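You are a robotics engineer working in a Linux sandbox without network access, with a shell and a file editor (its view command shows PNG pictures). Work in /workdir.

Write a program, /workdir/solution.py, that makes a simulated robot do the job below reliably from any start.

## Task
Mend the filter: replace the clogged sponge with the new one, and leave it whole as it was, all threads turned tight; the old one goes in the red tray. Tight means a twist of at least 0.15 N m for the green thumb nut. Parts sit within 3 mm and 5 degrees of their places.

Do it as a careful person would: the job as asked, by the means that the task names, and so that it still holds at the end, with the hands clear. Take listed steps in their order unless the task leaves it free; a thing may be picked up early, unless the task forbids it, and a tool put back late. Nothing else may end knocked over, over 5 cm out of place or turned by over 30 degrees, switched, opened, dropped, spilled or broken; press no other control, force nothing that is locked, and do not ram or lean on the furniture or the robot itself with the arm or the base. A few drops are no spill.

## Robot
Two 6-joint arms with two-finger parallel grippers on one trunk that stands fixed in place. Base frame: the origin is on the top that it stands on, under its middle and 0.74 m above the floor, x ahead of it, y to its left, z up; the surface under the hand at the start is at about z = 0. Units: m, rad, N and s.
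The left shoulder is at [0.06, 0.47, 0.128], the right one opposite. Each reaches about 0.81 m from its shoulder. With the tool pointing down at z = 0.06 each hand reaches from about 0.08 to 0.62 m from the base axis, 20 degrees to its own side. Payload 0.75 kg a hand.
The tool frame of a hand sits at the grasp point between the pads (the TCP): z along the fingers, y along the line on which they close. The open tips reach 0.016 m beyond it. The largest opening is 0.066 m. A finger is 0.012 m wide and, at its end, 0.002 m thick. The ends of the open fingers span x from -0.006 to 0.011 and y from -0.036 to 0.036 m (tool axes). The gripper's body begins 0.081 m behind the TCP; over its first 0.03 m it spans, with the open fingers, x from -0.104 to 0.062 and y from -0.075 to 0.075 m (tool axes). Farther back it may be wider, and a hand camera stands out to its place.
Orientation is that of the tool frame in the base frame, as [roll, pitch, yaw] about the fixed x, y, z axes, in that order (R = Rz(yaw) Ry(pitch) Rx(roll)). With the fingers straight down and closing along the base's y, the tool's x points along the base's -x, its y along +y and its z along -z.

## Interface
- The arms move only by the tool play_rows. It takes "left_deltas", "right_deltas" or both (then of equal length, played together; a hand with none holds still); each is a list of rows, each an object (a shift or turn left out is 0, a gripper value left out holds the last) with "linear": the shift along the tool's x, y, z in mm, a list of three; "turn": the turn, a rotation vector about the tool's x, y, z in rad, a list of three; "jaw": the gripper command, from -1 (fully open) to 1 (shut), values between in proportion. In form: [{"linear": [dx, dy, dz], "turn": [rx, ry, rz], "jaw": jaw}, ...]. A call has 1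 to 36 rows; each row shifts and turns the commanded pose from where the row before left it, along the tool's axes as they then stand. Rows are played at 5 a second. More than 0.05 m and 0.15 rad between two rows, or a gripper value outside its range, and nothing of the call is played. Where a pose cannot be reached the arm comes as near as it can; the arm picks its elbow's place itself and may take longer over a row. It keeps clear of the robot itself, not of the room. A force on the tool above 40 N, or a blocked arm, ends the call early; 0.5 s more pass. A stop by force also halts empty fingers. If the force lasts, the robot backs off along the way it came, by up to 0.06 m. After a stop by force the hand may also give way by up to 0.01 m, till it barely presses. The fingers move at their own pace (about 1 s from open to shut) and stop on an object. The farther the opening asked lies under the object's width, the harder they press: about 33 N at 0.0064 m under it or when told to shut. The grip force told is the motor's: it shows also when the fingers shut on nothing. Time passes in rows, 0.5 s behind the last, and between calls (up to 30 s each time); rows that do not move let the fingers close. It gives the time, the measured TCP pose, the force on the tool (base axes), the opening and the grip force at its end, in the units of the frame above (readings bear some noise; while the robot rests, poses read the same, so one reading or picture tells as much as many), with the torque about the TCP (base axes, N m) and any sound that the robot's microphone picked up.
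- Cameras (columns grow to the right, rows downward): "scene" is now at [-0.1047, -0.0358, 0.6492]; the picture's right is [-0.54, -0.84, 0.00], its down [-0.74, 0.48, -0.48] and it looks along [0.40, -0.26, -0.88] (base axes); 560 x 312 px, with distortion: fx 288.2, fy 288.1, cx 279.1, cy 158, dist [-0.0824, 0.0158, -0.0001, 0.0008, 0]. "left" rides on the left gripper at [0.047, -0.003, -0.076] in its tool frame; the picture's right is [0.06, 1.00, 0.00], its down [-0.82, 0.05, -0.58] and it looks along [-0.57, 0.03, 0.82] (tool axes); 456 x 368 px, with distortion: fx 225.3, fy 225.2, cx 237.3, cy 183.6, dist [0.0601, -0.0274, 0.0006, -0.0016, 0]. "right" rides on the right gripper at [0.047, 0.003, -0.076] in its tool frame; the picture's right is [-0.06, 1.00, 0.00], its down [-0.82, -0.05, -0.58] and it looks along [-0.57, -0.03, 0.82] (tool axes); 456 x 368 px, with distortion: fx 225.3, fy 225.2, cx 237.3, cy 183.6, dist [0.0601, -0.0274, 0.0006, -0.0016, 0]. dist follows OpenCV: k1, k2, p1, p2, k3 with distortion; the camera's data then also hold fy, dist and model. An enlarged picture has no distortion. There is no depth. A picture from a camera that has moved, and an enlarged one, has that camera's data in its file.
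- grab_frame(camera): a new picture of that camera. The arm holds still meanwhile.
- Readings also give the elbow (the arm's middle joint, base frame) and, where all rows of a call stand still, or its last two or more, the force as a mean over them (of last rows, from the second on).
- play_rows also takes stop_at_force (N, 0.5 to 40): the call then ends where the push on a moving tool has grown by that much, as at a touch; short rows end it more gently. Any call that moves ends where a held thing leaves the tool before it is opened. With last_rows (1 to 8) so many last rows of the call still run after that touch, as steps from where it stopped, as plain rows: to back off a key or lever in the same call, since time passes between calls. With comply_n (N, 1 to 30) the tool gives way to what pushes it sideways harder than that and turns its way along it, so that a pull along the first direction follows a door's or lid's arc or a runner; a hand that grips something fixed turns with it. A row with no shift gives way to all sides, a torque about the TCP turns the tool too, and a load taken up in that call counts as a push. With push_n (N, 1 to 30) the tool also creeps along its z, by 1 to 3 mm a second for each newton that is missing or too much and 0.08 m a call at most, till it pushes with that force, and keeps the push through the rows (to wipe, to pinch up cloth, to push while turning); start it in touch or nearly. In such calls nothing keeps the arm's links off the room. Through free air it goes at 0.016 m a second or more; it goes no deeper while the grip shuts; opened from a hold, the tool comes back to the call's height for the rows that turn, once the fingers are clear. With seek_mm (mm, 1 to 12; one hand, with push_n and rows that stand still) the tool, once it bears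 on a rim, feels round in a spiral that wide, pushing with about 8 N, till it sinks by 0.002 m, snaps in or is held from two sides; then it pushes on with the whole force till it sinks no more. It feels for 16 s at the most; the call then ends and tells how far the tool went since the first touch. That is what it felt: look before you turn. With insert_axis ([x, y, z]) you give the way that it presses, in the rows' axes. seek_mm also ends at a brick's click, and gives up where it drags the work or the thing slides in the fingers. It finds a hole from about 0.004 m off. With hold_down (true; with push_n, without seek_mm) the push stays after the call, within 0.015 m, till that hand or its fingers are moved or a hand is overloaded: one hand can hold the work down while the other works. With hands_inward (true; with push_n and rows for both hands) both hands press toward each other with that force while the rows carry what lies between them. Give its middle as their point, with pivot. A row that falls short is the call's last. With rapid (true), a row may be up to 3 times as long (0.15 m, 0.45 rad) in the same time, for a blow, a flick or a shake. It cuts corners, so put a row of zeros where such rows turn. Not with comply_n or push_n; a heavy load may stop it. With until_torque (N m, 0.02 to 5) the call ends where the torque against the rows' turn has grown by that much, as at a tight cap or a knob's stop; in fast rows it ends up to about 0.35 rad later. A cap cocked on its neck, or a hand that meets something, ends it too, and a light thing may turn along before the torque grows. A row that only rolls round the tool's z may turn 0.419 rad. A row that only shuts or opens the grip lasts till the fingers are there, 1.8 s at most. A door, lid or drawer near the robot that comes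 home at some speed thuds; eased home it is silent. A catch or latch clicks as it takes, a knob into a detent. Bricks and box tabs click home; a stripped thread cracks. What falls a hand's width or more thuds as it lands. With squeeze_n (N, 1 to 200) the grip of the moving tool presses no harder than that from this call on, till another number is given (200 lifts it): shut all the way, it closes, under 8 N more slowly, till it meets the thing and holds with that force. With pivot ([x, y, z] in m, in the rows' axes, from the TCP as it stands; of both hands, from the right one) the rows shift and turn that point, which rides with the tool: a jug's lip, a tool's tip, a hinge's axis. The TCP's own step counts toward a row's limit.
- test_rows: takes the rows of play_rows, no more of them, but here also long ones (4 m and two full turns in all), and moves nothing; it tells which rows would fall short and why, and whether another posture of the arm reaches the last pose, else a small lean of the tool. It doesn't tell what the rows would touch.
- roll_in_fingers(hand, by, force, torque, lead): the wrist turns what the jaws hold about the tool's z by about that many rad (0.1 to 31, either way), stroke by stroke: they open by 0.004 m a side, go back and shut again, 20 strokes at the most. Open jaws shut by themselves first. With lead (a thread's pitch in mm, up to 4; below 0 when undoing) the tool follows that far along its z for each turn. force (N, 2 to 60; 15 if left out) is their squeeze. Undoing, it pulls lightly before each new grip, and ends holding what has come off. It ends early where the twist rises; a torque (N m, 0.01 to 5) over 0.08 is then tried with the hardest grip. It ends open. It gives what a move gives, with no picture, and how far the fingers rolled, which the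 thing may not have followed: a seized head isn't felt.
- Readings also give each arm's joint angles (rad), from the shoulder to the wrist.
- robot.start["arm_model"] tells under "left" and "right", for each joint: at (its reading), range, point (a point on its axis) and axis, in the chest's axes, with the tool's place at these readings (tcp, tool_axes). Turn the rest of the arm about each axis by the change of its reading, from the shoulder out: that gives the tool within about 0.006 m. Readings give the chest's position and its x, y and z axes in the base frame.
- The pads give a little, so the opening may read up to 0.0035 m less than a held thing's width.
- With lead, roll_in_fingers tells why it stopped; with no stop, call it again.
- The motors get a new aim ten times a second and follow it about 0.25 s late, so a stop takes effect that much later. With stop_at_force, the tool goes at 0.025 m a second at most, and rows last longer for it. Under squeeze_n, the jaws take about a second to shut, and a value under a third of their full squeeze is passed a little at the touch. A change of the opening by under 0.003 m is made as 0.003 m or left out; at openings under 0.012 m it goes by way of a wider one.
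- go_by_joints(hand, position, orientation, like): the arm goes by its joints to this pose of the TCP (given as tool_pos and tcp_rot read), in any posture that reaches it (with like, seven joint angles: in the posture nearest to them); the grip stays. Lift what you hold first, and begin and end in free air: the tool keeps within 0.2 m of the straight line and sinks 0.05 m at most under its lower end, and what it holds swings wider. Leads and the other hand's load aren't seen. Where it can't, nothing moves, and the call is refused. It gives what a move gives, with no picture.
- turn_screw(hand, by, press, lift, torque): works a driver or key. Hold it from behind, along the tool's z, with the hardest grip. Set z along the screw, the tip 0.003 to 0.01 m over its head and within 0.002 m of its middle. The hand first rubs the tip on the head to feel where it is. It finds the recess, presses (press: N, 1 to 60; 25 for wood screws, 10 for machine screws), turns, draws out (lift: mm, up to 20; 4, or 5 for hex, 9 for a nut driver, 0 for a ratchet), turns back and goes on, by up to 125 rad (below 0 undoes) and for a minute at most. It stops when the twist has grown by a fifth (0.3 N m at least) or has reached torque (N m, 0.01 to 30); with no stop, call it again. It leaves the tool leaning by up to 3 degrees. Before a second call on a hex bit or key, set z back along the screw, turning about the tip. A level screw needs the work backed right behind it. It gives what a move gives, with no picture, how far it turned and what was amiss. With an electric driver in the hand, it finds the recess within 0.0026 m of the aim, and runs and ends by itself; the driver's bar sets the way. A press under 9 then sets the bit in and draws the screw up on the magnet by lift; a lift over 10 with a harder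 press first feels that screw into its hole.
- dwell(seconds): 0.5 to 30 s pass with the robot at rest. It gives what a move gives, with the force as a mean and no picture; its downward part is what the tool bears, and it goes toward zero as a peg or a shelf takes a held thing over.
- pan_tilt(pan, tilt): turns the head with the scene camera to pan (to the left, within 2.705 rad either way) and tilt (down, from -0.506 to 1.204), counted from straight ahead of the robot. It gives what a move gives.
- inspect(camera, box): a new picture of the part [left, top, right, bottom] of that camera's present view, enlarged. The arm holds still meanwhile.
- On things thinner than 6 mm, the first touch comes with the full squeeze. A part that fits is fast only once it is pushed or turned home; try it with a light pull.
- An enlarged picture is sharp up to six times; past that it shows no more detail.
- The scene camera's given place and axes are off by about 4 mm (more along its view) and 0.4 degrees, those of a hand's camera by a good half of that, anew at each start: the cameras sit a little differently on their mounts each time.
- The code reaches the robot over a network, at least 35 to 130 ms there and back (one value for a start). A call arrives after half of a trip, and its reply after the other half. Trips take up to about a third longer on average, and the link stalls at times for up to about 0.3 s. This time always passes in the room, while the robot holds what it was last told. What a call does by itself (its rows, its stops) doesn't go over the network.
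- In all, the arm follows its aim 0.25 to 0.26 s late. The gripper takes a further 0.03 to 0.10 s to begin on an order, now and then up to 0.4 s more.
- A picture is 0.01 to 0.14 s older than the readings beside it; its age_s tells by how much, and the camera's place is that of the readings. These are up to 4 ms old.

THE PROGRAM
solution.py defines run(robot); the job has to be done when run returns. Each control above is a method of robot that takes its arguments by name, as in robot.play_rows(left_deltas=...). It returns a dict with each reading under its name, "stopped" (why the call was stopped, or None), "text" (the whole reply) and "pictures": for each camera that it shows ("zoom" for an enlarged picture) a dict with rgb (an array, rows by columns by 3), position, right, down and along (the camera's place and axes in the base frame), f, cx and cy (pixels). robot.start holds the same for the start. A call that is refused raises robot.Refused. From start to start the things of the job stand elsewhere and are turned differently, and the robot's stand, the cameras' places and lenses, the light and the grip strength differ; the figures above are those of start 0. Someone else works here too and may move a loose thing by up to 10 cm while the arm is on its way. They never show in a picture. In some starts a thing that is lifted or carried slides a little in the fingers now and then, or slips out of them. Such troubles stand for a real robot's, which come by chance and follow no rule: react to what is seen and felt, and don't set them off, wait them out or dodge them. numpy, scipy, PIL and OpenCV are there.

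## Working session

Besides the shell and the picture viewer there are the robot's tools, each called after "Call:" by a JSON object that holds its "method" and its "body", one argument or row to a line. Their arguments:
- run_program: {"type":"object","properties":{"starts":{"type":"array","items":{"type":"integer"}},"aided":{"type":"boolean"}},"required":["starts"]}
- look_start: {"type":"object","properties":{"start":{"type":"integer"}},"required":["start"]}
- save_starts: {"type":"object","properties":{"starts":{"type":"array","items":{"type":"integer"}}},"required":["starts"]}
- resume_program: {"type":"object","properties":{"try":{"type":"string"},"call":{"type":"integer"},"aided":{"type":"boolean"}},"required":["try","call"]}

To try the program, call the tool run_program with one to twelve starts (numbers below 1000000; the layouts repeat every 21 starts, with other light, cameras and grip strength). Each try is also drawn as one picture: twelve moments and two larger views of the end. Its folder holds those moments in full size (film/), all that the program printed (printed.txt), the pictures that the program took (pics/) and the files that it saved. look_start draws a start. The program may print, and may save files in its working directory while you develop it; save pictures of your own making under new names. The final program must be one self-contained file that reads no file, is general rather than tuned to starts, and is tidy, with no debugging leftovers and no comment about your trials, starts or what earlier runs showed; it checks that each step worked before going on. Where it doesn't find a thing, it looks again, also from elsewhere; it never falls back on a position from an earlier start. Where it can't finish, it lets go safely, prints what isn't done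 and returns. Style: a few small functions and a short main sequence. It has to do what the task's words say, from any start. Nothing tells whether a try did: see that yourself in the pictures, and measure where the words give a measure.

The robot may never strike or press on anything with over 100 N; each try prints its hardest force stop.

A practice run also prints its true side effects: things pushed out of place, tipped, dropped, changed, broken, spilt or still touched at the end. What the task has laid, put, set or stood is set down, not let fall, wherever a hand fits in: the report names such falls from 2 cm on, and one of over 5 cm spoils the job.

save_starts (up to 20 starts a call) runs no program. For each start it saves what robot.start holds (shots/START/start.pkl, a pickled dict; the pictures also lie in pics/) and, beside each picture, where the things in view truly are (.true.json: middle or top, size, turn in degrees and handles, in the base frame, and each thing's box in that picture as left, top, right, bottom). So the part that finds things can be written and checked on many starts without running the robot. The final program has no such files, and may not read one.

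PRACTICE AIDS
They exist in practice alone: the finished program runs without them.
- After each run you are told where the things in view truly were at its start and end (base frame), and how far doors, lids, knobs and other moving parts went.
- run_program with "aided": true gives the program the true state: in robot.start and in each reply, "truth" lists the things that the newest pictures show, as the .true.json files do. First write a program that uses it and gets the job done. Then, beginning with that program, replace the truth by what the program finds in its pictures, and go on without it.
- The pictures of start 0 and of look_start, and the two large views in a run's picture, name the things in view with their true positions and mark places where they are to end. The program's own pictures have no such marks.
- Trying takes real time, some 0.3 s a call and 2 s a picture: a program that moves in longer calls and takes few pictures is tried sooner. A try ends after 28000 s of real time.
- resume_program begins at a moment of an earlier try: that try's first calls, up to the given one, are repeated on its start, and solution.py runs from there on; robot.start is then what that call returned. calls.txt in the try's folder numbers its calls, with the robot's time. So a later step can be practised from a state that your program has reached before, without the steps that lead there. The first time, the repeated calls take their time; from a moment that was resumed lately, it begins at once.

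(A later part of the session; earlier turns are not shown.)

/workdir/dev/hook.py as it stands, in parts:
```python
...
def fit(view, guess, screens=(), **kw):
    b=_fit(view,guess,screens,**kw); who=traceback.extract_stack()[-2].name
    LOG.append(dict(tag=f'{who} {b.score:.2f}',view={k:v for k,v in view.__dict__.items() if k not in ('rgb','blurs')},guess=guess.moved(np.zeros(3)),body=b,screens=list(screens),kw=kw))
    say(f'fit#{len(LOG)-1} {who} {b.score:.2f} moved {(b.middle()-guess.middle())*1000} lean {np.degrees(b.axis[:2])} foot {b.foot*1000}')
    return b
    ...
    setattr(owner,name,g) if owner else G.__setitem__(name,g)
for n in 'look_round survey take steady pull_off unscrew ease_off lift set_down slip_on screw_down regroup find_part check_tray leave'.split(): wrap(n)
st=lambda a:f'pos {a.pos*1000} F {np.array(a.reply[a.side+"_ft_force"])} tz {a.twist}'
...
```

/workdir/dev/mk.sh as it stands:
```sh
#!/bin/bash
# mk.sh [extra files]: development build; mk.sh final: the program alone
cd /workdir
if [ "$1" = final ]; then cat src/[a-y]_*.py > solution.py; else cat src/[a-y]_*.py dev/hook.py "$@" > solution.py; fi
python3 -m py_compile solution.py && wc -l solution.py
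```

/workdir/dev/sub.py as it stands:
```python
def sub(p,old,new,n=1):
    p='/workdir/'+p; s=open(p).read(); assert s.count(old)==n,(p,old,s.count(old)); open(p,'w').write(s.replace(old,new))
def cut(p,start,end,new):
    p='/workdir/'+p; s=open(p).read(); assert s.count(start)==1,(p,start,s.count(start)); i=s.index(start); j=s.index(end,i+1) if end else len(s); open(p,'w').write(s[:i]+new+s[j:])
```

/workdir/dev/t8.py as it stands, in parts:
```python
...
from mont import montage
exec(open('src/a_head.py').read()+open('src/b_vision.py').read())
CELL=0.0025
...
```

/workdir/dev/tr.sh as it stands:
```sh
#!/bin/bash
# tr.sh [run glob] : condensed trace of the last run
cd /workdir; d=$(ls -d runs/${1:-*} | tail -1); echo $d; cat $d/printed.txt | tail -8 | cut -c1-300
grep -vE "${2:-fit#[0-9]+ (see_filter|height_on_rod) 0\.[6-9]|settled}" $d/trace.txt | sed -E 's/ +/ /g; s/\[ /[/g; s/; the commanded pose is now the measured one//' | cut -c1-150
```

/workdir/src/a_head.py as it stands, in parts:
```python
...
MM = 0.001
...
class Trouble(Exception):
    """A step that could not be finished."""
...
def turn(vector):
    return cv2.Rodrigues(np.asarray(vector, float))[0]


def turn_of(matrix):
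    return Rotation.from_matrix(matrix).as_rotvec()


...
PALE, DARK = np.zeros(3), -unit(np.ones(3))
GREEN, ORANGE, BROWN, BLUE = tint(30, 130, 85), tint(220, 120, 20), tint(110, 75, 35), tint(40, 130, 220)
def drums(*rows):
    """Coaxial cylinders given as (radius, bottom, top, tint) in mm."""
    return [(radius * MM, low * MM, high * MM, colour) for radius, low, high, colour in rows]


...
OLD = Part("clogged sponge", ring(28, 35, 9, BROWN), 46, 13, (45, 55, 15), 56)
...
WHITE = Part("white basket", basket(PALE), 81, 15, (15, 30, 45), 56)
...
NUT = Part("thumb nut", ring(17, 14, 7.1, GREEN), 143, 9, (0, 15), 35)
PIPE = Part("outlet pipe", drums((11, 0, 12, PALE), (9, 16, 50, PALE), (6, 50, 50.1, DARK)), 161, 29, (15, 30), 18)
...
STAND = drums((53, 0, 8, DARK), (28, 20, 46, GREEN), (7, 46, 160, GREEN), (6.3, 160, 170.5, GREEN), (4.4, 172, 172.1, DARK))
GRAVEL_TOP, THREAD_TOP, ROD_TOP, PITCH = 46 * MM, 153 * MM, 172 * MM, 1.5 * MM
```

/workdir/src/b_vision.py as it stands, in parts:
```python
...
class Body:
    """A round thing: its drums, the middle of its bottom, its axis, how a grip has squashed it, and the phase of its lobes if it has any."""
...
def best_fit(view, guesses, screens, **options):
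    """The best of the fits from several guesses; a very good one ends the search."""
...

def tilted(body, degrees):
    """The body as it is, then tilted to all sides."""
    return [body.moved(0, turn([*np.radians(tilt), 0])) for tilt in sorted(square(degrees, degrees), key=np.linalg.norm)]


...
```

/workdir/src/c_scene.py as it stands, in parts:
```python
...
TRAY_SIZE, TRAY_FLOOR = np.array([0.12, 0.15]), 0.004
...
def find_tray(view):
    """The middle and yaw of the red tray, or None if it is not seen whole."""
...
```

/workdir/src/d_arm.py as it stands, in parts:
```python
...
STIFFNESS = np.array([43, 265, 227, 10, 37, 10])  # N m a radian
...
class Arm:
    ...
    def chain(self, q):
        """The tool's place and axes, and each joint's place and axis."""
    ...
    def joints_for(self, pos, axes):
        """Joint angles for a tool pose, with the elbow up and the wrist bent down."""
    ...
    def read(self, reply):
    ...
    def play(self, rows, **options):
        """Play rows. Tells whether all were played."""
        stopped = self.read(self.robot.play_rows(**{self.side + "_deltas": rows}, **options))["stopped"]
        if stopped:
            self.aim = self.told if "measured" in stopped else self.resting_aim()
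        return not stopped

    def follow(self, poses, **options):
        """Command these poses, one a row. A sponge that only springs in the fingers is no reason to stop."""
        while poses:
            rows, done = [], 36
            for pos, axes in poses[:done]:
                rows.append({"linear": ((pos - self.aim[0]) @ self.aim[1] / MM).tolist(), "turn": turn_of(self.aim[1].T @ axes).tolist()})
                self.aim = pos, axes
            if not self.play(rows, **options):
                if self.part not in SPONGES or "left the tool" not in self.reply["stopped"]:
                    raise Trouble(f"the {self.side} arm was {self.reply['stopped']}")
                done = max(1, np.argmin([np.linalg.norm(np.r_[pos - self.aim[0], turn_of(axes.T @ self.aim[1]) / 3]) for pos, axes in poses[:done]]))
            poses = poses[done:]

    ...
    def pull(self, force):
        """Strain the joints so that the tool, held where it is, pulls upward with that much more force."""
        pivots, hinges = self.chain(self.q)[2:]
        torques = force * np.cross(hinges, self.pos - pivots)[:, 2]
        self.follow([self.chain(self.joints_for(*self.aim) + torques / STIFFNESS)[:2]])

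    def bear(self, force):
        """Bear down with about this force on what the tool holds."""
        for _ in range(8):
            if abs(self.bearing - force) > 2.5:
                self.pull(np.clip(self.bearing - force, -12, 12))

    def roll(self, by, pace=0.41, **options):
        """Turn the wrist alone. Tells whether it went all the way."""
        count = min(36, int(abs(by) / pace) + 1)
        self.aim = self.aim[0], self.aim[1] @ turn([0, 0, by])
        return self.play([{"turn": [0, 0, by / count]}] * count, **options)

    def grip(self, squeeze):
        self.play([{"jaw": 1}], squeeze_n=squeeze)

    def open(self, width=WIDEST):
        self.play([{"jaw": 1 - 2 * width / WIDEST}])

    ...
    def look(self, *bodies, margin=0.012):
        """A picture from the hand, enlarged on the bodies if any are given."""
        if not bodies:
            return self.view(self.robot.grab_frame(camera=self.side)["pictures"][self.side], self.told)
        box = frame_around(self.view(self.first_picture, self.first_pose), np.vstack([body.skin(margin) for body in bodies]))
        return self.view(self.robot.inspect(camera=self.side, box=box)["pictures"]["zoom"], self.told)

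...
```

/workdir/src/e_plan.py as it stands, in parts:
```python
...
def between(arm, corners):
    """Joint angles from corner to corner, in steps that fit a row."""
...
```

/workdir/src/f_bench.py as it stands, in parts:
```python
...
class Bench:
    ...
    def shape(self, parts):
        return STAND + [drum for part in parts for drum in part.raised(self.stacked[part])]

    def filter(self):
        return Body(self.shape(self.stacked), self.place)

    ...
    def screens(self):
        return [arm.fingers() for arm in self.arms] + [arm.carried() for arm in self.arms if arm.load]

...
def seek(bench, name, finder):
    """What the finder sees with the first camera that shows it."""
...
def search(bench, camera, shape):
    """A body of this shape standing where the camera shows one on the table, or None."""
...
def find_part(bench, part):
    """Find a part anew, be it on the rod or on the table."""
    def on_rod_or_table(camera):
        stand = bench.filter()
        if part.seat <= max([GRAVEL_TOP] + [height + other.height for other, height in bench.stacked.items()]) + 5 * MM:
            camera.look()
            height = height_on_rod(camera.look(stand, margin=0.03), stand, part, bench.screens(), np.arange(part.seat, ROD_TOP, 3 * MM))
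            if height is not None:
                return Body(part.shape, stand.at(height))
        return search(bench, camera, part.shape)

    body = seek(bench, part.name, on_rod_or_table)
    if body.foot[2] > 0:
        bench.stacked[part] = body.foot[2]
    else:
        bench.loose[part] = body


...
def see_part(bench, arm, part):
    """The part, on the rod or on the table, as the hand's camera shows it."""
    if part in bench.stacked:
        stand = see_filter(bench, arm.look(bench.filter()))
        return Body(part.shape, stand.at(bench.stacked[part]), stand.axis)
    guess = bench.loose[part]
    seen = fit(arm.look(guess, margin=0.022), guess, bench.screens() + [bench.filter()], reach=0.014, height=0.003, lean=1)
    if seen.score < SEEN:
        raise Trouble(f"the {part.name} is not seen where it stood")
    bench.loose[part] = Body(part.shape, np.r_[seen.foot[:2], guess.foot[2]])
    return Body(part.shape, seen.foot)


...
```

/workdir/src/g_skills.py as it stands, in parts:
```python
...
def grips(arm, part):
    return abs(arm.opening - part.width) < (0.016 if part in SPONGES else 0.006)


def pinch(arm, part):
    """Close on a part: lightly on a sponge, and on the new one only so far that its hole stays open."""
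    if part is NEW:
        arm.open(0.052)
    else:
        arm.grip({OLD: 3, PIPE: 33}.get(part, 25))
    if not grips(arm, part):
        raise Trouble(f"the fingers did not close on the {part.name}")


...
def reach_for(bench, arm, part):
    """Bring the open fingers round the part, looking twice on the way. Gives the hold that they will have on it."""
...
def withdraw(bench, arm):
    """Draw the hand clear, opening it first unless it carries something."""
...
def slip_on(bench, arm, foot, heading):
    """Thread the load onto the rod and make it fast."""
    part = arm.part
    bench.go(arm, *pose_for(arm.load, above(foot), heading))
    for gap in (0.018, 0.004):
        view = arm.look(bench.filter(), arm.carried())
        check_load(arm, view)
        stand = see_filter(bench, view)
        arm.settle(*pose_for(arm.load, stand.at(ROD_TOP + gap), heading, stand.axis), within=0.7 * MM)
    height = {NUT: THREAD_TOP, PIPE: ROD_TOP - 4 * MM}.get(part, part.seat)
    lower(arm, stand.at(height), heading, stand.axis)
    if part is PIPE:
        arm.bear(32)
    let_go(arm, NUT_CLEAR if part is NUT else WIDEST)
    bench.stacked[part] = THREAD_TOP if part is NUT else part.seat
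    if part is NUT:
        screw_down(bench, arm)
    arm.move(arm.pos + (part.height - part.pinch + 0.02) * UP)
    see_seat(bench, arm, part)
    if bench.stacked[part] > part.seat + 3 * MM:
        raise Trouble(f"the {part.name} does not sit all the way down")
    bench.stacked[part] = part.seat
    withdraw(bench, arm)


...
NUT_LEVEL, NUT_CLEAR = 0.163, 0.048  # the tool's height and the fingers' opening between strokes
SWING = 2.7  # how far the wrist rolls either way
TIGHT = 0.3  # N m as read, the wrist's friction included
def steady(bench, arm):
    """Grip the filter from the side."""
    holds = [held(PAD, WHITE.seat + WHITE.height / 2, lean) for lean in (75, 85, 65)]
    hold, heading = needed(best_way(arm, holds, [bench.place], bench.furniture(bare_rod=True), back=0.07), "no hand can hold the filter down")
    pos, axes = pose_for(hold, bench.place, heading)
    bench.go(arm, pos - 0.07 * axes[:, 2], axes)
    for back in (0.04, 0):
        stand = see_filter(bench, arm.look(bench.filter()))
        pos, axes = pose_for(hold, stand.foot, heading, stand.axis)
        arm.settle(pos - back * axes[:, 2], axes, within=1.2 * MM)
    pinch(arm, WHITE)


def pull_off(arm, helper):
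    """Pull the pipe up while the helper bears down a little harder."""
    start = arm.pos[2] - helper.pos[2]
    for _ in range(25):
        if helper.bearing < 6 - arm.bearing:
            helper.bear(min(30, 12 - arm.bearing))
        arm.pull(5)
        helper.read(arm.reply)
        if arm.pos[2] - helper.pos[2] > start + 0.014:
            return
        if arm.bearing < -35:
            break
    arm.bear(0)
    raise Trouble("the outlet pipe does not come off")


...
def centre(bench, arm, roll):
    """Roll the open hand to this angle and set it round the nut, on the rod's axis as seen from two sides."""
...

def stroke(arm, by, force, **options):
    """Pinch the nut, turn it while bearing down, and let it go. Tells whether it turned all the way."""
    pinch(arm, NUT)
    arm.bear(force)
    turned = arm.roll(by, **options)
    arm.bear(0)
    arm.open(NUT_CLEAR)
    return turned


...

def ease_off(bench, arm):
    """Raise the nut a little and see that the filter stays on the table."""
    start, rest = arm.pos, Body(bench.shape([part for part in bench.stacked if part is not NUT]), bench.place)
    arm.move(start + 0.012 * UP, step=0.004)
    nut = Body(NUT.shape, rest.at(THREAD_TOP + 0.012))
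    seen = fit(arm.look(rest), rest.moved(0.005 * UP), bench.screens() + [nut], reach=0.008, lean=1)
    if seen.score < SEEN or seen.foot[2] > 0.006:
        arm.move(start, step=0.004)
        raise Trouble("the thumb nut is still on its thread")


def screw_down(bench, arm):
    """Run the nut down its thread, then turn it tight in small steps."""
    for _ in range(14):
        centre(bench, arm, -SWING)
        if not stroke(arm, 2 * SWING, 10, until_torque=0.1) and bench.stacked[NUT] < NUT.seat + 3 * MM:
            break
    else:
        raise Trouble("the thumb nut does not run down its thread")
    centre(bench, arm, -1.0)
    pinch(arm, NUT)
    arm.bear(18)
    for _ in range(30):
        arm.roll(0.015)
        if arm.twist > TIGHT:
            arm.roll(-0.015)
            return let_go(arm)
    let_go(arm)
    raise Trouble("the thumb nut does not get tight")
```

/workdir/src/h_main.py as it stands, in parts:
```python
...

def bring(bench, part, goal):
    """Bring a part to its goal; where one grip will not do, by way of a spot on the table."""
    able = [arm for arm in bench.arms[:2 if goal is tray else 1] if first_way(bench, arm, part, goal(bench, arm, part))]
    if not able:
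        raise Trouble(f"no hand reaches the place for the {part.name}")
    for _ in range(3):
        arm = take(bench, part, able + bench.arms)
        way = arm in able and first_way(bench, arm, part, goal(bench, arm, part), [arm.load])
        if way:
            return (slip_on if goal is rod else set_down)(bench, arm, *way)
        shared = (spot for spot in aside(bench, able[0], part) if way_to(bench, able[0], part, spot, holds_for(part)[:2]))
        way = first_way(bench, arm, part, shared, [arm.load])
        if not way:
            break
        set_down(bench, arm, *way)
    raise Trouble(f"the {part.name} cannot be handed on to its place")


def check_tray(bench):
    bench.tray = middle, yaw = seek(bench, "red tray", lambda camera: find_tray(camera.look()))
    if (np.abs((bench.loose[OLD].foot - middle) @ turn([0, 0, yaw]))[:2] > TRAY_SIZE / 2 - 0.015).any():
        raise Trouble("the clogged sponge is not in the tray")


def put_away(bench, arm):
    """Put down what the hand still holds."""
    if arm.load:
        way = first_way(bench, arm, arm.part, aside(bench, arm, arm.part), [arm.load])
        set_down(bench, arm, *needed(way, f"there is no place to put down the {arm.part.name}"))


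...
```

```bash
cd /workdir; python3 - <<'EOF'
exec(open('/workdir/dev/sub.py').read())
a,d,g='src/a_head.py','src/d_arm.py','src/g_skills.py'
cut(a,'STAND = ','GRAVEL_TOP,','''STAND = drums((54, 0, 7, DARK), (28, 20, 46, GREEN), (7.9, 46, 143, GREEN), (6.8, 143, 160, GREEN), (6.3, 160, 170.5, GREEN), (4.4, 172, 172.1, DARK))
''')
sub(a,'GRAVEL_TOP, THREAD_TOP, ROD_TOP, PITCH = 46 * MM, 153 * MM, 172 * MM, 1.5 * MM','GRAVEL_TOP, THREAD_TOP, ROD_TOP = 46 * MM, 153 * MM, 172 * MM')
cut(d,'        count = min(36, int(abs(by)','    def grip(','''        count = int(abs(by) / pace) + 1
        self.aim = self.aim[0], self.aim[1] @ turn([0, 0, by])
        rows = [{"turn": [0, 0, by / count]}] * count
        return all(self.play(rows[first:first + 36], **options) for first in range(0, count, 36))

''')
sub(g,"arm.grip({OLD: 3, PIPE: 33}.get(part, 25))","arm.grip(3 if part is OLD else 25 if part.width > 0.05 else 33)")
cut(g,'def stroke(','def ease_off(','''def seize(bench, arm, roll, force):
    """Pinch the nut with the wrist at this angle, and bear down so that the filter does not turn along."""
    centre(bench, arm, roll)
    pinch(arm, NUT)
    arm.bear(force)


def release(arm):
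    arm.bear(0)
    arm.open(NUT_CLEAR)


def near_seat(bench, within):
    return bench.stacked[NUT] < NUT.seat + within


def unscrew(bench, arm):
    """Break the nut free slowly, then run it to the top of its thread and a little more."""
    reach_for(bench, arm, NUT)
    arm.open(NUT_CLEAR)
    force, strokes_left = 16, 3
    for _ in range(20):
        stuck = near_seat(bench, 1.2 * MM)
        seize(bench, arm, SWING, force if stuck else 6)
        if not stuck or arm.roll(-0.7, pace=0.06):
            arm.roll(-SWING - arm.q[5], pace=0.2 if stuck else 0.41)
        release(arm)
        force = min(30, force + 4)
        strokes_left -= bench.stacked[NUT] > THREAD_TOP - 3 * MM
        if not strokes_left:
            arm.open()
            return withdraw(bench, arm)
    raise Trouble("the thumb nut does not come undone")


''')
cut(g,'def screw_down(',None,'''def tighten(arm, force):
    """Turn the pinched nut on in small steps until it resists. Tells whether it did."""
    arm.bear(force)
    twists = [0, 0]
    for _ in range(25):
        arm.roll(0.015)
        twists.append(arm.twist)
        if np.median(twists[-3:]) > TIGHT:
            arm.roll(-0.02)
            return True
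    return False


def screw_down(bench, arm):
    """Run the nut down its thread, slowly near its seat, and turn it tight."""
    force = 18
    for _ in range(18):
        seize(bench, arm, -SWING, 10)
        low = near_seat(bench, 2.5 * MM)
        met = not arm.roll(2 * SWING - 0.4, pace=0.1 if low else 0.41, until_torque=0.1) and low
        tight = met and grips(arm, NUT) and tighten(arm, force)
        release(arm)
        if tight:
            return arm.open()
        force = min(30, force + 5 * met)
    raise Trouble("the thumb nut does not get tight")
''')
sub(g,'''    start, rest = arm.pos, Body(bench.shape([part for part in bench.stacked if part is not NUT]), bench.place)
''','''    start, rest = arm.pos, Body(bench.shape([part for part in bench.stacked if part is not NUT]), bench.place)
''')
sub(g,'arm.bear(32)','arm.bear(33)')
EOF
dev/mk.sh; python3 dev/fake.py "range(2)" | tail -3
```

```text
1436 solution.py
Trying again: the thumb nut does not come undone.
Stopped: regroup. Not done: take off the thumb nut, take off the cover, take off the orange basket, take off the white basket, put the clogged sponge in the tray, fit the new sponge, fit the white basket, fit the orange basket, fit the cover, fit the thumb nut, fit the outlet pipe.
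4 | rows 875 cpu 2
```

Call:
{"method": "run_program", "body": {
  "starts": [0,1,3,7,9,14],
  "aided": true
}}

```text
start 0: the program ran to its end; ended at 932 s after 601 calls; force stops 0; side effects: none; picture: runs/026_start0/film.png
truly, at the start (base frame, m): filter stand middle [0.117, -0.283, 0.086], turned -38.0 degrees; green gravel basket middle [0.117, -0.283, 0.033], turned -38.0 degrees; new sponge middle [0.217, -0.265, 0.018], turned -81.0 degrees; white ring basket middle [0.117, -0.283, 0.094], turned -38.0 degrees; orange carbon basket middle [0.117, -0.283, 0.12], turned -38.0 degrees; filter cover middle [0.117, -0.283, 0.138], turned -38.0 degrees; green thumb nut middle [0.117, -0.283, 0.15], turned -38.0 degrees; outlet pipe middle [0.117, -0.283, 0.186], turned -38.0 degrees; clogged sponge middle [0.117, -0.283, 0.063], turned -38.0 degrees; tower scrap top [0.202, 0.089, 0.004], turned -117.0 degrees; leaflet middle [0.413, -0.356, 0.133], turned -99.0 degrees
truly, at the end (base frame, m): filter stand middle [0.119, -0.288, 0.086], turned -36.0 degrees; green gravel basket middle [0.119, -0.288, 0.033], turned -36.0 degrees; new sponge middle [0.119, -0.288, 0.063], turned -166.0 degrees; white ring basket middle [0.119, -0.289, 0.094], turned -44.0 degrees; orange carbon basket middle [0.119, -0.289, 0.12], turned -34.0 degrees; filter cover middle [0.119, -0.288, 0.138], turned 49.0 degrees; green thumb nut middle [0.119, -0.288, 0.15], turned -155.0 degrees; outlet pipe middle [0.119, -0.288, 0.186], turned -44.0 degrees; clogged sponge middle [0.201, 0.086, 0.022], turned -83.0 degrees; tower scrap top [0.202, 0.089, 0.004], turned -117.0 degrees; leaflet middle [0.413, -0.356, 0.133], turned -99.0 degrees

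start 1: the program ran to its end; ended at 167 s after 67 calls; force stops 0; side effects: none; picture: runs/026_start1/film.png
truly, at the start (base frame, m): filter stand middle [0.251, -0.09, 0.086], turned -162.0 degrees; green gravel basket middle [0.251, -0.09, 0.033], turned -162.0 degrees; new sponge middle [0.116, -0.13, 0.018], turned -115.0 degrees; white ring basket middle [0.251, -0.09, 0.094], turned -162.0 degrees; orange carbon basket middle [0.251, -0.09, 0.12], turned -162.0 degrees; filter cover middle [0.251, -0.09, 0.138], turned -162.0 degrees; green thumb nut middle [0.251, -0.09, 0.15], turned -162.0 degrees; outlet pipe middle [0.251, -0.09, 0.186], turned -162.0 degrees; clogged sponge middle [0.251, -0.09, 0.063], turned -162.0 degrees; tower scrap top [0.137, 0.149, 0.004], turned -110.0 degrees; leaflet middle [0.422, -0.455, 0.133], turned -101.0 degrees
truly, at the end (base frame, m): filter stand middle [0.251, -0.09, 0.086], turned -162.0 degrees; green gravel basket middle [0.251, -0.09, 0.033], turned -162.0 degrees; new sponge middle [0.116, -0.13, 0.018], turned -115.0 degrees; white ring basket middle [0.251, -0.09, 0.094], turned -162.0 degrees; orange carbon basket middle [0.251, -0.09, 0.12], turned -162.0 degrees; filter cover middle [0.251, -0.09, 0.138], turned -162.0 degrees; green thumb nut middle [0.251, -0.09, 0.15], turned -162.0 degrees; outlet pipe middle [0.251, -0.09, 0.186], turned -162.0 degrees; clogged sponge middle [0.251, -0.09, 0.063], turned -162.0 degrees; tower scrap top [0.137, 0.149, 0.004], turned -110.0 degrees; red tray middle [0.137, 0.149, 0.015], turned -110.0 degrees; leaflet middle [0.422, -0.455, 0.133], turned -101.0 degrees
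Stopped: row 1 steps farther than a row can; nothing moved. Not done: take off the outlet pipe, take off the thumb nut, take off the cover, take off the orange basket, take off the white basket, put the clogged sponge in the tray, fit the new sponge, fit the white basket, fit the orange basket, fit the cover, fit the thumb nut, fit the outlet pipe.
The left hand could not be cleared: row 1 steps farther than a row can; nothing moved.

start 3: the program ran to its end; ended at 687 s after 472 calls; force stops 0; side effects: none; picture: runs/026_start3/film.png
truly, at the start (base frame, m): filter stand middle [0.205, 0.025, 0.086], turned -84.0 degrees; green gravel basket middle [0.205, 0.025, 0.033], turned -84.0 degrees; new sponge middle [0.13, -0.238, 0.018], turned -82.0 degrees; white ring basket middle [0.205, 0.025, 0.094], turned -84.0 degrees; orange carbon basket middle [0.205, 0.025, 0.12], turned -84.0 degrees; filter cover middle [0.205, 0.025, 0.138], turned -84.0 degrees; green thumb nut middle [0.205, 0.025, 0.15], turned -84.0 degrees; outlet pipe middle [0.205, 0.025, 0.186], turned -84.0 degrees; clogged sponge middle [0.205, 0.025, 0.063], turned -84.0 degrees; tower scrap top [0.186, 0.25, 0.004], turned -106.0 degrees; red tray middle [0.186, 0.25, 0.015], turned -106.0 degrees; leaflet middle [0.395, -0.314, 0.133], turned -89.0 degrees
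truly, at the end (base frame, m): filter stand middle [0.201, 0.019, 0.086], turned -81.0 degrees; green gravel basket middle [0.201, 0.019, 0.033], turned -81.0 degrees; new sponge middle [0.13, -0.238, 0.018], turned -82.0 degrees; white ring basket middle [0.421, 0.146, 0.013], turned -52.0 degrees; orange carbon basket middle [0.331, 0.233, 0.013], turned -53.0 degrees; filter cover middle [0.016, 0.138, 0.005], turned -113.0 degrees; green thumb nut middle [0.317, 0.131, 0.007], turned -165.0 degrees; outlet pipe middle [0.094, 0.091, 0.025], turned -57.0 degrees; clogged sponge middle [0.177, 0.252, 0.022], turned -127.0 degrees; tower scrap top [0.186, 0.25, 0.004], turned -106.0 degrees; leaflet middle [0.395, -0.314, 0.133], turned -89.0 degrees; red tray middle [0.186, 0.25, 0.015], turned -106.0 degrees
Trying again: the clogged sponge is not seen where it stood.
Trying again: the clogged sponge is not seen where it stood.
Trying again: the clogged sponge is not seen where it stood.
Trying again: the clogged sponge is not seen where it stood.
Stopped: the clogged sponge is not seen where it stood. Not done: put the clogged sponge in the tray, fit the new sponge, fit the white basket, fit the orange basket, fit the cover, fit the thumb nut, fit the outlet pipe.

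start 7: the program ran to its end; ended at 162 s after 62 calls; force stops 0; side effects: none; picture: runs/026_start7/film.png
truly, at the start (base frame, m): filter stand middle [0.132, -0.065, 0.086], turned -106.0 degrees; green gravel basket middle [0.132, -0.065, 0.033], turned -106.0 degrees; new sponge middle [0.038, -0.131, 0.018], turned -116.0 degrees; white ring basket middle [0.132, -0.065, 0.094], turned -106.0 degrees; orange carbon basket middle [0.132, -0.065, 0.12], turned -106.0 degrees; filter cover middle [0.132, -0.065, 0.138], turned -106.0 degrees; green thumb nut middle [0.132, -0.065, 0.15], turned -106.0 degrees; outlet pipe middle [0.132, -0.065, 0.186], turned -106.0 degrees; clogged sponge middle [0.132, -0.065, 0.063], turned -106.0 degrees; tower scrap top [0.173, 0.167, 0.004], turned -117.0 degrees; leaflet middle [0.367, -0.357, 0.133], turned -104.0 degrees
truly, at the end (base frame, m): filter stand middle [0.132, -0.065, 0.086], turned -107.0 degrees; green gravel basket middle [0.132, -0.065, 0.033], turned -107.0 degrees; new sponge middle [0.038, -0.131, 0.018], turned -116.0 degrees; white ring basket middle [0.132, -0.065, 0.094], turned -107.0 degrees; orange carbon basket middle [0.132, -0.065, 0.12], turned -107.0 degrees; filter cover middle [0.132, -0.065, 0.138], turned -107.0 degrees; green thumb nut middle [0.132, -0.065, 0.15], turned -107.0 degrees; outlet pipe middle [0.132, -0.065, 0.186], turned -107.0 degrees; clogged sponge middle [0.132, -0.065, 0.063], turned -107.0 degrees; tower scrap top [0.173, 0.167, 0.004], turned -117.0 degrees; red tray middle [0.173, 0.167, 0.015], turned -117.0 degrees; leaflet middle [0.367, -0.357, 0.133], turned -104.0 degrees
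Stopped: row 1 steps farther than a row can; nothing moved. Not done: take off the outlet pipe, take off the thumb nut, take off the cover, take off the orange basket, take off the white basket, put the clogged sponge in the tray, fit the new sponge, fit the white basket, fit the orange basket, fit the cover, fit the thumb nut, fit the outlet pipe.
The left hand could not be cleared: row 1 steps farther than a row can; nothing moved.

start 9: the program ran to its end; ended at 144 s after 58 calls; force stops 0; side effects: none; picture: runs/026_start9/film.png
truly, at the start (base frame, m): filter stand middle [0.283, -0.001, 0.086], turned -101.0 degrees; green gravel basket middle [0.283, -0.001, 0.033], turned -101.0 degrees; new sponge middle [0.118, -0.186, 0.018], turned -106.0 degrees; white ring basket middle [0.283, -0.001, 0.094], turned -101.0 degrees; orange carbon basket middle [0.283, -0.001, 0.12], turned -101.0 degrees; filter cover middle [0.283, -0.001, 0.138], turned -101.0 degrees; green thumb nut middle [0.283, -0.001, 0.15], turned -101.0 degrees; outlet pipe middle [0.283, -0.001, 0.186], turned -101.0 degrees; clogged sponge middle [0.283, -0.001, 0.063], turned -101.0 degrees; tower scrap top [0.233, 0.199, 0.004], turned -122.0 degrees; red tray middle [0.233, 0.199, 0.015], turned -122.0 degrees; leaflet middle [0.39, -0.322, 0.133], turned -90.0 degrees
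truly, at the end (base frame, m): filter stand middle [0.283, -0.001, 0.086], turned -102.0 degrees; green gravel basket middle [0.283, -0.001, 0.033], turned -102.0 degrees; new sponge middle [0.118, -0.186, 0.018], turned -106.0 degrees; white ring basket middle [0.283, -0.001, 0.094], turned -102.0 degrees; orange carbon basket middle [0.283, -0.001, 0.12], turned -102.0 degrees; filter cover middle [0.283, -0.001, 0.138], turned -102.0 degrees; green thumb nut middle [0.283, -0.001, 0.15], turned -102.0 degrees; outlet pipe middle [0.283, -0.001, 0.186], turned -101.0 degrees; clogged sponge middle [0.283, -0.001, 0.063], turned -102.0 degrees; tower scrap top [0.233, 0.199, 0.004], turned -122.0 degrees; red tray middle [0.233, 0.199, 0.015], turned -122.0 degrees; leaflet middle [0.39, -0.322, 0.133], turned -90.0 degrees
Stopped: row 1 steps farther than a row can; nothing moved. Not done: take off the outlet pipe, take off the thumb nut, take off the cover, take off the orange basket, take off the white basket, put the clogged sponge in the tray, fit the new sponge, fit the white basket, fit the orange basket, fit the cover, fit the thumb nut, fit the outlet pipe.
The left hand could not be cleared: row 1 steps farther than a row can; nothing moved.

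start 14: the program ran to its end; ended at 131 s after 60 calls; force stops 0; side effects: none; picture: runs/026_start14/film.png
truly, at the start (base frame, m): filter stand middle [0.06, -0.238, 0.086], turned -24.0 degrees; green gravel basket middle [0.06, -0.238, 0.033], turned -24.0 degrees; new sponge middle [0.151, -0.243, 0.018], turned -82.0 degrees; white ring basket middle [0.06, -0.238, 0.094], turned -24.0 degrees; orange carbon basket middle [0.06, -0.238, 0.12], turned -24.0 degrees; filter cover middle [0.06, -0.238, 0.138], turned -24.0 degrees; green thumb nut middle [0.06, -0.238, 0.15], turned -24.0 degrees; outlet pipe middle [0.06, -0.238, 0.186], turned -24.0 degrees; clogged sponge middle [0.06, -0.238, 0.063], turned -24.0 degrees; tower scrap top [0.252, 0.116, 0.004], turned -129.0 degrees; leaflet middle [0.356, -0.422, 0.133], turned -73.0 degrees
truly, at the end (base frame, m): filter stand middle [0.06, -0.238, 0.086], turned -24.0 degrees; green gravel basket middle [0.06, -0.238, 0.033], turned -24.0 degrees; new sponge middle [0.151, -0.243, 0.018], turned -82.0 degrees; white ring basket middle [0.06, -0.238, 0.094], turned -24.0 degrees; orange carbon basket middle [0.06, -0.238, 0.12], turned -24.0 degrees; filter cover middle [0.06, -0.238, 0.138], turned -24.0 degrees; green thumb nut middle [0.06, -0.238, 0.15], turned -24.0 degrees; outlet pipe middle [0.06, -0.238, 0.186], turned -24.0 degrees; clogged sponge middle [0.06, -0.238, 0.063], turned -24.0 degrees; leaflet middle [0.356, -0.422, 0.133], turned -73.0 degrees; red tray middle [0.252, 0.116, 0.015], turned -129.0 degrees
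Stopped: row 1 steps farther than a row can; nothing moved. Not done: take off the outlet pipe, take off the thumb nut, take off the cover, take off the orange basket, take off the white basket, put the clogged sponge in the tray, fit the new sponge, fit the white basket, fit the orange basket, fit the cover, fit the thumb nut, fit the outlet pipe.
The left hand could not be cleared: row 1 steps farther than a row can; nothing moved.
```

```bash
cd /workdir; for s in 1 9 14; do dev/tr.sh "026_start$s" | grep -A7 " pull_off" | cut -c1-110; done; dev/tr.sh 026_start0 | grep -A14 " pull_off" | cut -c1-110; grep -A3 "set_down.*7\. \]" runs/026_start3/trace.txt | head -0; grep -B4 TROUBLE runs/026_start3/trace.txt | head -7| cut -c1-150
```

```text
 61 pull_off right left t=157/166
 62 leave t=157/167
 67 END t=167/205
 52 pull_off right left t=132/138
 53 leave t=132/138
 58 END t=144/191
 54 pull_off right left t=122/132
 55 leave t=122/133
 60 END t=131/171
 53 pull_off right left t=125/132
 54 pull left -12.0 pos [120.1 -277. 95.5] F [-1.6 4.6 11. ] tz -0.26
 54 bear 12.2 pos [120.1 -277. 95.5] F [-1.6 4.6 11. ] tz -0.26
 55 pull right 5 pos [116.7 -288.5 201.1] F [-2.3 -2.9 -3.5] tz 0.02
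 56 pull right 5 pos [117. -288.3 201.2] F [-2.4 -4.5 -10.7] tz 0.03
 57 >> ['heard: pop']
 57 pull left -11.9 pos [122.2 -273.7 86.8] F [2.7 -18.2 21.9] tz -0.07
 57 bear 22.7 pos [122.2 -273.7 86.8] F [2.7 -18.2 21.9] tz -0.07
 58 pull right 5 pos [118.4 -285.4 205.3] F [-1.2 -5.1 -3.3] tz 0.01
 58 lift right outlet pipe t=129/151
 60 fit#44 best_fit 0.84 moved [0.2 0.8 -0.8] lean [1.2 0.6] foot [118.7 -284.1 205.3]
 60 load [10.4 0.4 38.7] [-16.8 -0.7] 0.0159 32.9
 60 TRUTH filsta[120, -282, 86]y-35t0 outpip[119, -280, 230]y-39t1
 61 pull left 12.0 pos [123.8 -274.2 87.5] F [-0.1 5.3 9.4] tz -0.09
 62 pull left 3.4 pos [124.1 -274.3 88.7] F [0.3 3.4 6.2] tz 0.03
 320  load [18.1  0.1 22.6] [-40.9   0.9] 0.0489 2.5
 320  TRUTH filsta[201, 19, 86]y-81t0 clospo[172, 252, 81]y-127t0
 323  lowered [ 0.  -0.3 -1.9] pos [179.2 250.8  33.8] F [-0.3 -1.7  4.2] tz 0.15
 326   fit#166 see_part 0.44 moved [-1.3 -0.4 -4.5] lean [0.3 0. ] foot [181.3 250.1   2.5]
 326   !!TROUBLE see_part the clogged sponge is not seen where it stood
--
 359   fit#182 search 0.00 moved [-0.  0.  0.] lean [0. 0.] foot [-57. 216.   0.]
```

```bash
cd /workdir; python3 - <<'EOF'
exec(open('/workdir/dev/sub.py').read())
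b,d,f,g,h='src/b_vision.py','src/d_arm.py','src/f_bench.py','src/g_skills.py','src/h_main.py'
cut(d,'        torques = force *','    def bear(','''        start, change = self.joints_for(*self.aim), force * np.cross(hinges, self.pos - pivots)[:, 2] / STIFFNESS
        self.follow([self.chain(q)[:2] for q in between(self, [start, start + change])[1:]])

''')
cut(d,'            rows, done = [], 36','            if not self.play(rows','''            rows, done = [], 36
            for pos, axes in poses[:done]:
                shift, rotation = (pos - self.aim[0]) @ self.aim[1], turn_of(self.aim[1].T @ axes)
                share = 1 / max(1, np.linalg.norm(shift) / 0.048, np.linalg.norm(rotation) / 0.145)
                rows.append({"linear": (share * shift / MM).tolist(), "turn": (share * rotation).tolist()})
                self.aim = self.aim[0] + self.aim[1] @ (share * shift), self.aim[1] @ turn(share * rotation)
''')
sub(b,'def tilted(','''def untinted(shape):
    """The shape for a background of unknown colour."""
    return [(radius, low, high, PALE) for radius, low, high, _ in shape]


def tilted(''')
sub(f,'''    seen = fit(arm.look(guess, margin=0.022), guess, bench.screens() + [bench.filter()], reach=0.014, height=0.003, lean=1)
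''','''    guesses = [guess] + [Body(untinted(part.shape), guess.foot)] * (part is OLD)
    seen = best_fit(arm.look(guess, margin=0.022), guesses, bench.screens() + [bench.filter()], reach=0.014, height=0.003, lean=1)
''')
sub(f,'''        return search(bench, camera, part.shape)
''','''        return search(bench, camera, part.shape) or search(bench, camera, untinted(part.shape))
''')
sub(f,'''        bench.loose[part] = body
''','''        bench.loose[part] = Body(part.shape, body.foot)
''')
sub(g,'''    pinch(arm, WHITE)
''','''    pinch(arm, WHITE, firmly=True)
''')
sub(g,'def pinch(arm, part):','def pinch(arm, part, firmly=False):')
sub(g,"arm.grip(3 if part is OLD else 25 if part.width > 0.05 else 33)","arm.grip(33 if firmly or part in (NUT, PIPE) else 3 if part is OLD else 25)")
sub(g,'''        if helper.bearing < 6 - arm.bearing:
            helper.bear(min(30, 12 - arm.bearing))
''','''        if helper.bearing < 4 - arm.bearing:
            helper.bear(min(26, 7 - arm.bearing))
''')
cut(h,'def check_tray(','def put_away(','''def in_tray(bench):
    """Tells whether the clogged sponge is in the tray, wherever that is now."""
    bench.tray = middle, yaw = seek(bench, "red tray", lambda camera: find_tray(camera.look()))
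    return OLD in bench.loose and (np.abs((bench.loose[OLD].foot - middle) @ turn([0, 0, yaw]))[:2] < TRAY_SIZE / 2 - 0.015).all()


''')
sub(h,'''            bring(bench, part, goal)
            if goal is tray:
                check_tray(bench)
''','''            if goal is not tray or not in_tray(bench):
                bring(bench, part, goal)
            if goal is tray and not in_tray(bench):
                raise Trouble("the clogged sponge is not in the tray")
''')
sub('dev/hook.py','check_tray','in_tray')
EOF
dev/mk.sh; cat > dev/sum.py <<'EOF'
# sum.py RUN : one short report for each start of a run
import sys,glob,re
for d in sorted(glob.glob(f'/workdir/runs/{sys.argv[1]}_start*'),key=lambda p:int(p.split('start')[-1])):
    T=open(d+'/trace.txt').read(); L=T.split('\n'); n=int(d.split('start')[-1])
    tw=[float(x) for x in re.findall(r'roll 0\.015 .* tz (\S+)',T)]
    heard=[(int(l.split()[0]),l.split('heard: ')[1][:14].strip("']")) for l in L if 'heard' in l]
    low=sorted((float(m[2]),m[1],m[0]) for m in re.findall(r'fit#(\d+) (see_filter|height_on_rod|see_part) (\S+)',T))[:2]
    print(n,f'(L{n%21})',L[-2].split(None,1)[1],'tw',len(tw),tw[-3:],heard,low)
    step=''
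    for l in L:
        if 'STEP' in l: step=l.split('STEP')[1]
        if 'TROUBLE' in l or ('stopped' in l and 'left the tool' not in l and 'torque grew' not in l): print('    ',step,'|',re.sub(' +',' ',l)[:130])
EOF
```

```text
1445 solution.py
```

Call:
{"method": "run_program", "body": {
  "starts": [1,3,7,9,14],
  "aided": true
}}

```text
start 1: the program ran to its end; ended at 603 s after 340 calls; force stops 0; side effects: none; picture: runs/027_start1/film.png
truly, at the start (base frame, m): filter stand middle [0.251, -0.09, 0.086], turned -162.0 degrees; green gravel basket middle [0.251, -0.09, 0.033], turned -162.0 degrees; new sponge middle [0.116, -0.13, 0.018], turned -115.0 degrees; white ring basket middle [0.251, -0.09, 0.094], turned -162.0 degrees; orange carbon basket middle [0.251, -0.09, 0.12], turned -162.0 degrees; filter cover middle [0.251, -0.09, 0.138], turned -162.0 degrees; green thumb nut middle [0.251, -0.09, 0.15], turned -162.0 degrees; outlet pipe middle [0.251, -0.09, 0.186], turned -162.0 degrees; clogged sponge middle [0.251, -0.09, 0.063], turned -162.0 degrees; tower scrap top [0.137, 0.149, 0.004], turned -110.0 degrees; leaflet middle [0.422, -0.455, 0.133], turned -101.0 degrees
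truly, at the end (base frame, m): filter stand middle [0.244, -0.092, 0.086], turned -154.0 degrees; green gravel basket middle [0.244, -0.092, 0.033], turned -154.0 degrees; new sponge middle [0.117, -0.132, 0.018], turned -113.0 degrees; white ring basket middle [0.249, -0.308, 0.013], turned -174.0 degrees; orange carbon basket middle [0.083, -0.231, 0.013], turned -122.0 degrees; filter cover middle [0.129, -0.021, 0.005], turned -101.0 degrees; green thumb nut middle [0.187, -0.219, 0.007], turned 51.0 degrees; outlet pipe middle [0.278, -0.217, 0.025], turned -167.0 degrees; clogged sponge middle [0.143, 0.154, 0.022], turned 35.0 degrees; tower scrap top [0.137, 0.149, 0.004], turned -110.0 degrees; leaflet middle [0.422, -0.455, 0.133], turned -101.0 degrees
Trying again: the new sponge is not seen in the fingers.
Stopped: the new sponge is not seen where it stood. Not done: fit the new sponge, fit the white basket, fit the orange basket, fit the cover, fit the thumb nut, fit the outlet pipe.

start 3: the program ran to its end; ended at 985 s after 612 calls; force stops 0; side effects: none; picture: runs/027_start3/film.png
truly, at the start (base frame, m): filter stand middle [0.205, 0.025, 0.086], turned -84.0 degrees; green gravel basket middle [0.205, 0.025, 0.033], turned -84.0 degrees; new sponge middle [0.13, -0.238, 0.018], turned -82.0 degrees; white ring basket middle [0.205, 0.025, 0.094], turned -84.0 degrees; orange carbon basket middle [0.205, 0.025, 0.12], turned -84.0 degrees; filter cover middle [0.205, 0.025, 0.138], turned -84.0 degrees; green thumb nut middle [0.205, 0.025, 0.15], turned -84.0 degrees; outlet pipe middle [0.205, 0.025, 0.186], turned -84.0 degrees; clogged sponge middle [0.205, 0.025, 0.063], turned -84.0 degrees; tower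 scrap top [0.186, 0.25, 0.004], turned -106.0 degrees; red tray middle [0.186, 0.25, 0.015], turned -106.0 degrees; leaflet middle [0.395, -0.314, 0.133], turned -89.0 degrees
truly, at the end (base frame, m): filter stand middle [0.199, 0.031, 0.086], turned -91.0 degrees; green gravel basket middle [0.199, 0.031, 0.033], turned -91.0 degrees; new sponge middle [0.199, 0.032, 0.063], turned 39.0 degrees; white ring basket middle [0.199, 0.032, 0.094], turned -101.0 degrees; orange carbon basket middle [0.199, 0.032, 0.12], turned 149.0 degrees; filter cover middle [0.2, 0.032, 0.138], turned 177.0 degrees; green thumb nut middle [0.199, 0.031, 0.15], turned 167.0 degrees; outlet pipe middle [0.199, 0.031, 0.186], turned -48.0 degrees; clogged sponge middle [0.181, 0.253, 0.022], turned 60.0 degrees; tower scrap top [0.186, 0.25, 0.004], turned -106.0 degrees; leaflet middle [0.395, -0.314, 0.133], turned -89.0 degrees; red tray middle [0.186, 0.25, 0.015], turned -106.0 degrees

start 7: the program ran to its end; ended at 1011 s after 662 calls; force stops 1, the hardest at 40 N; side effects: none; picture: runs/027_start7/film.png
truly, at the start (base frame, m): filter stand middle [0.132, -0.065, 0.086], turned -106.0 degrees; green gravel basket middle [0.132, -0.065, 0.033], turned -106.0 degrees; new sponge middle [0.038, -0.131, 0.018], turned -116.0 degrees; white ring basket middle [0.132, -0.065, 0.094], turned -106.0 degrees; orange carbon basket middle [0.132, -0.065, 0.12], turned -106.0 degrees; filter cover middle [0.132, -0.065, 0.138], turned -106.0 degrees; green thumb nut middle [0.132, -0.065, 0.15], turned -106.0 degrees; outlet pipe middle [0.132, -0.065, 0.186], turned -106.0 degrees; clogged sponge middle [0.132, -0.065, 0.063], turned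 -106.0 degrees; tower scrap top [0.173, 0.167, 0.004], turned -117.0 degrees; leaflet middle [0.367, -0.357, 0.133], turned -104.0 degrees
truly, at the end (base frame, m): filter stand middle [0.131, -0.083, 0.086], turned -138.0 degrees; green gravel basket middle [0.131, -0.083, 0.033], turned -138.0 degrees; new sponge middle [0.131, -0.084, 0.063], turned 21.0 degrees; white ring basket middle [0.131, -0.083, 0.094], turned -143.0 degrees; orange carbon basket middle [0.132, -0.083, 0.12], turned -86.0 degrees; filter cover middle [0.131, -0.084, 0.138], turned -77.0 degrees; green thumb nut middle [0.131, -0.083, 0.15], turned 100.0 degrees; outlet pipe middle [0.131, -0.083, 0.186], turned -78.0 degrees; clogged sponge middle [0.178, 0.164, 0.022], turned -178.0 degrees; tower scrap top [0.173, 0.167, 0.004], turned -117.0 degrees; leaflet middle [0.367, -0.357, 0.133], turned -104.0 degrees
Trying again: the right arm was stopped in row 1 (right hand): the force on the tool passed its limit at 40 N (the readings are from after the stop); the commanded pose is now the measured one.

start 9: the program ran to its end; ended at 594 s after 366 calls; force stops 0; side effects: none; picture: runs/027_start9/film.png
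truly, at the start (base frame, m): filter stand middle [0.283, -0.001, 0.086], turned -101.0 degrees; green gravel basket middle [0.283, -0.001, 0.033], turned -101.0 degrees; new sponge middle [0.118, -0.186, 0.018], turned -106.0 degrees; white ring basket middle [0.283, -0.001, 0.094], turned -101.0 degrees; orange carbon basket middle [0.283, -0.001, 0.12], turned -101.0 degrees; filter cover middle [0.283, -0.001, 0.138], turned -101.0 degrees; green thumb nut middle [0.283, -0.001, 0.15], turned -101.0 degrees; outlet pipe middle [0.283, -0.001, 0.186], turned -101.0 degrees; clogged sponge middle [0.283, -0.001, 0.063], turned -101.0 degrees; tower scrap top [0.233, 0.199, 0.004], turned -122.0 degrees; red tray middle [0.233, 0.199, 0.015], turned -122.0 degrees; leaflet middle [0.39, -0.322, 0.133], turned -90.0 degrees
truly, at the end (base frame, m): filter stand middle [0.276, -0.004, 0.086], turned -97.0 degrees; green gravel basket middle [0.276, -0.004, 0.033], turned -97.0 degrees; new sponge middle [0.117, -0.187, 0.018], turned -105.0 degrees; white ring basket middle [0.08, -0.101, 0.013], turned -82.0 degrees; orange carbon basket middle [0.217, -0.219, 0.013], turned -148.0 degrees; filter cover middle [0.14, 0.051, 0.005], turned -87.0 degrees; green thumb nut middle [0.202, -0.113, 0.007], turned -170.0 degrees; outlet pipe middle [0.156, -0.038, 0.025], turned -78.0 degrees; clogged sponge middle [0.239, 0.197, 0.022], turned -143.0 degrees; tower scrap top [0.233, 0.199, 0.004], turned -122.0 degrees; leaflet middle [0.39, -0.322, 0.133], turned -90.0 degrees
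Trying again: the new sponge is not seen in the fingers.
Stopped: the new sponge is not seen where it stood. Not done: fit the new sponge, fit the white basket, fit the orange basket, fit the cover, fit the thumb nut, fit the outlet pipe.

start 14: the program ran to its end; ended at 634 s after 358 calls; force stops 0; side effects: none; picture: runs/027_start14/film.png
truly, at the start (base frame, m): filter stand middle [0.06, -0.238, 0.086], turned -24.0 degrees; green gravel basket middle [0.06, -0.238, 0.033], turned -24.0 degrees; new sponge middle [0.151, -0.243, 0.018], turned -82.0 degrees; white ring basket middle [0.06, -0.238, 0.094], turned -24.0 degrees; orange carbon basket middle [0.06, -0.238, 0.12], turned -24.0 degrees; filter cover middle [0.06, -0.238, 0.138], turned -24.0 degrees; green thumb nut middle [0.06, -0.238, 0.15], turned -24.0 degrees; outlet pipe middle [0.06, -0.238, 0.186], turned -24.0 degrees; clogged sponge middle [0.06, -0.238, 0.063], turned -24.0 degrees; tower scrap top [0.252, 0.116, 0.004], turned -129.0 degrees; leaflet middle [0.356, -0.422, 0.133], turned -73.0 degrees
truly, at the end (base frame, m): filter stand middle [0.064, -0.234, 0.086], turned -22.0 degrees; green gravel basket middle [0.065, -0.234, 0.033], turned -22.0 degrees; new sponge middle [0.283, -0.064, 0.018], turned -58.0 degrees; white ring basket middle [0.054, -0.117, 0.013], turned 96.0 degrees; orange carbon basket middle [0.131, -0.011, 0.013], turned -23.0 degrees; filter cover middle [0.223, -0.16, 0.005], turned -111.0 degrees; green thumb nut middle [0.131, -0.115, 0.007], turned -132.0 degrees; outlet pipe middle [-0.017, -0.128, 0.025], turned -82.0 degrees; clogged sponge middle [0.259, 0.111, 0.022], turned 156.0 degrees; tower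 scrap top [0.252, 0.116, 0.004], turned -129.0 degrees; leaflet middle [0.356, -0.422, 0.133], turned -73.0 degrees
Trying again: the right arm was stopped in row 10 (right hand): the held thing left the tool; the commanded pose is now the measured one.
Trying again: the new sponge is not seen in the fingers.
Stopped: the new sponge is not seen where it stood. Not done: fit the new sponge, fit the white basket, fit the orange basket, fit the cover, fit the thumb nut, fit the outlet pipe.
```

```bash
cd /workdir; python3 dev/sum.py 027
```

```text
1 (L1) END t=603/954 tw 0 [] [(61, 'pop')] [(0.52, 'see_filter', '74'), (0.54, 'see_filter', '91')]
      6 new sponge rod |  322 !!TROUBLE lift the new sponge is not seen in the fingers
      6 new sponge rod |  336 !!TROUBLE see_part the new sponge is not seen where it stood
3 (L3) END t=984/1474 tw 23 [0.31, 0.3, 0.31] [(58, 'pop'), (600, 'snap')] [(0.54, 'see_filter', '280'), (0.61, 'see_filter', '283')]
7 (L7) END t=1011/1545 tw 16 [0.26, 0.33, 0.34] [(66, 'pop'), (649, 'snap')] [(0.57, 'see_filter', '277'), (0.62, 'height_on_rod', '78')]
      11 outlet pipe rod |  609 >> ['stopped in row 1 (right hand): the force on the tool passed its limit at 40 N (the readings are from after the stop); th
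      11 outlet pipe rod |  609 !!TROUBLE pull the right arm was stopped in row 1 (right hand): the force on the tool passed its limit at 40 N (the readings 
9 (L9) END t=594/1050 tw 0 [] [(70, 'pop')] [(0.56, 'see_filter', '48'), (0.56, 'see_filter', '81')]
      6 new sponge rod |  349 !!TROUBLE lift the new sponge is not seen in the fingers
      6 new sponge rod |  363 !!TROUBLE see_part the new sponge is not seen where it stood
14 (L14) END t=634/978 tw 0 [] [(57, 'pop')] [(0.49, 'height_on_rod', '39'), (0.5, 'see_filter', '122')]
      4 white basket aside |  260 !!TROUBLE lift the right arm was stopped in row 10 (right hand): the held thing left the tool; the commanded pose is now the 
      6 new sponge rod |  339 !!TROUBLE lift the new sponge is not seen in the fingers
      6 new sponge rod |  354 !!TROUBLE see_part the new sponge is not seen where it stood
```

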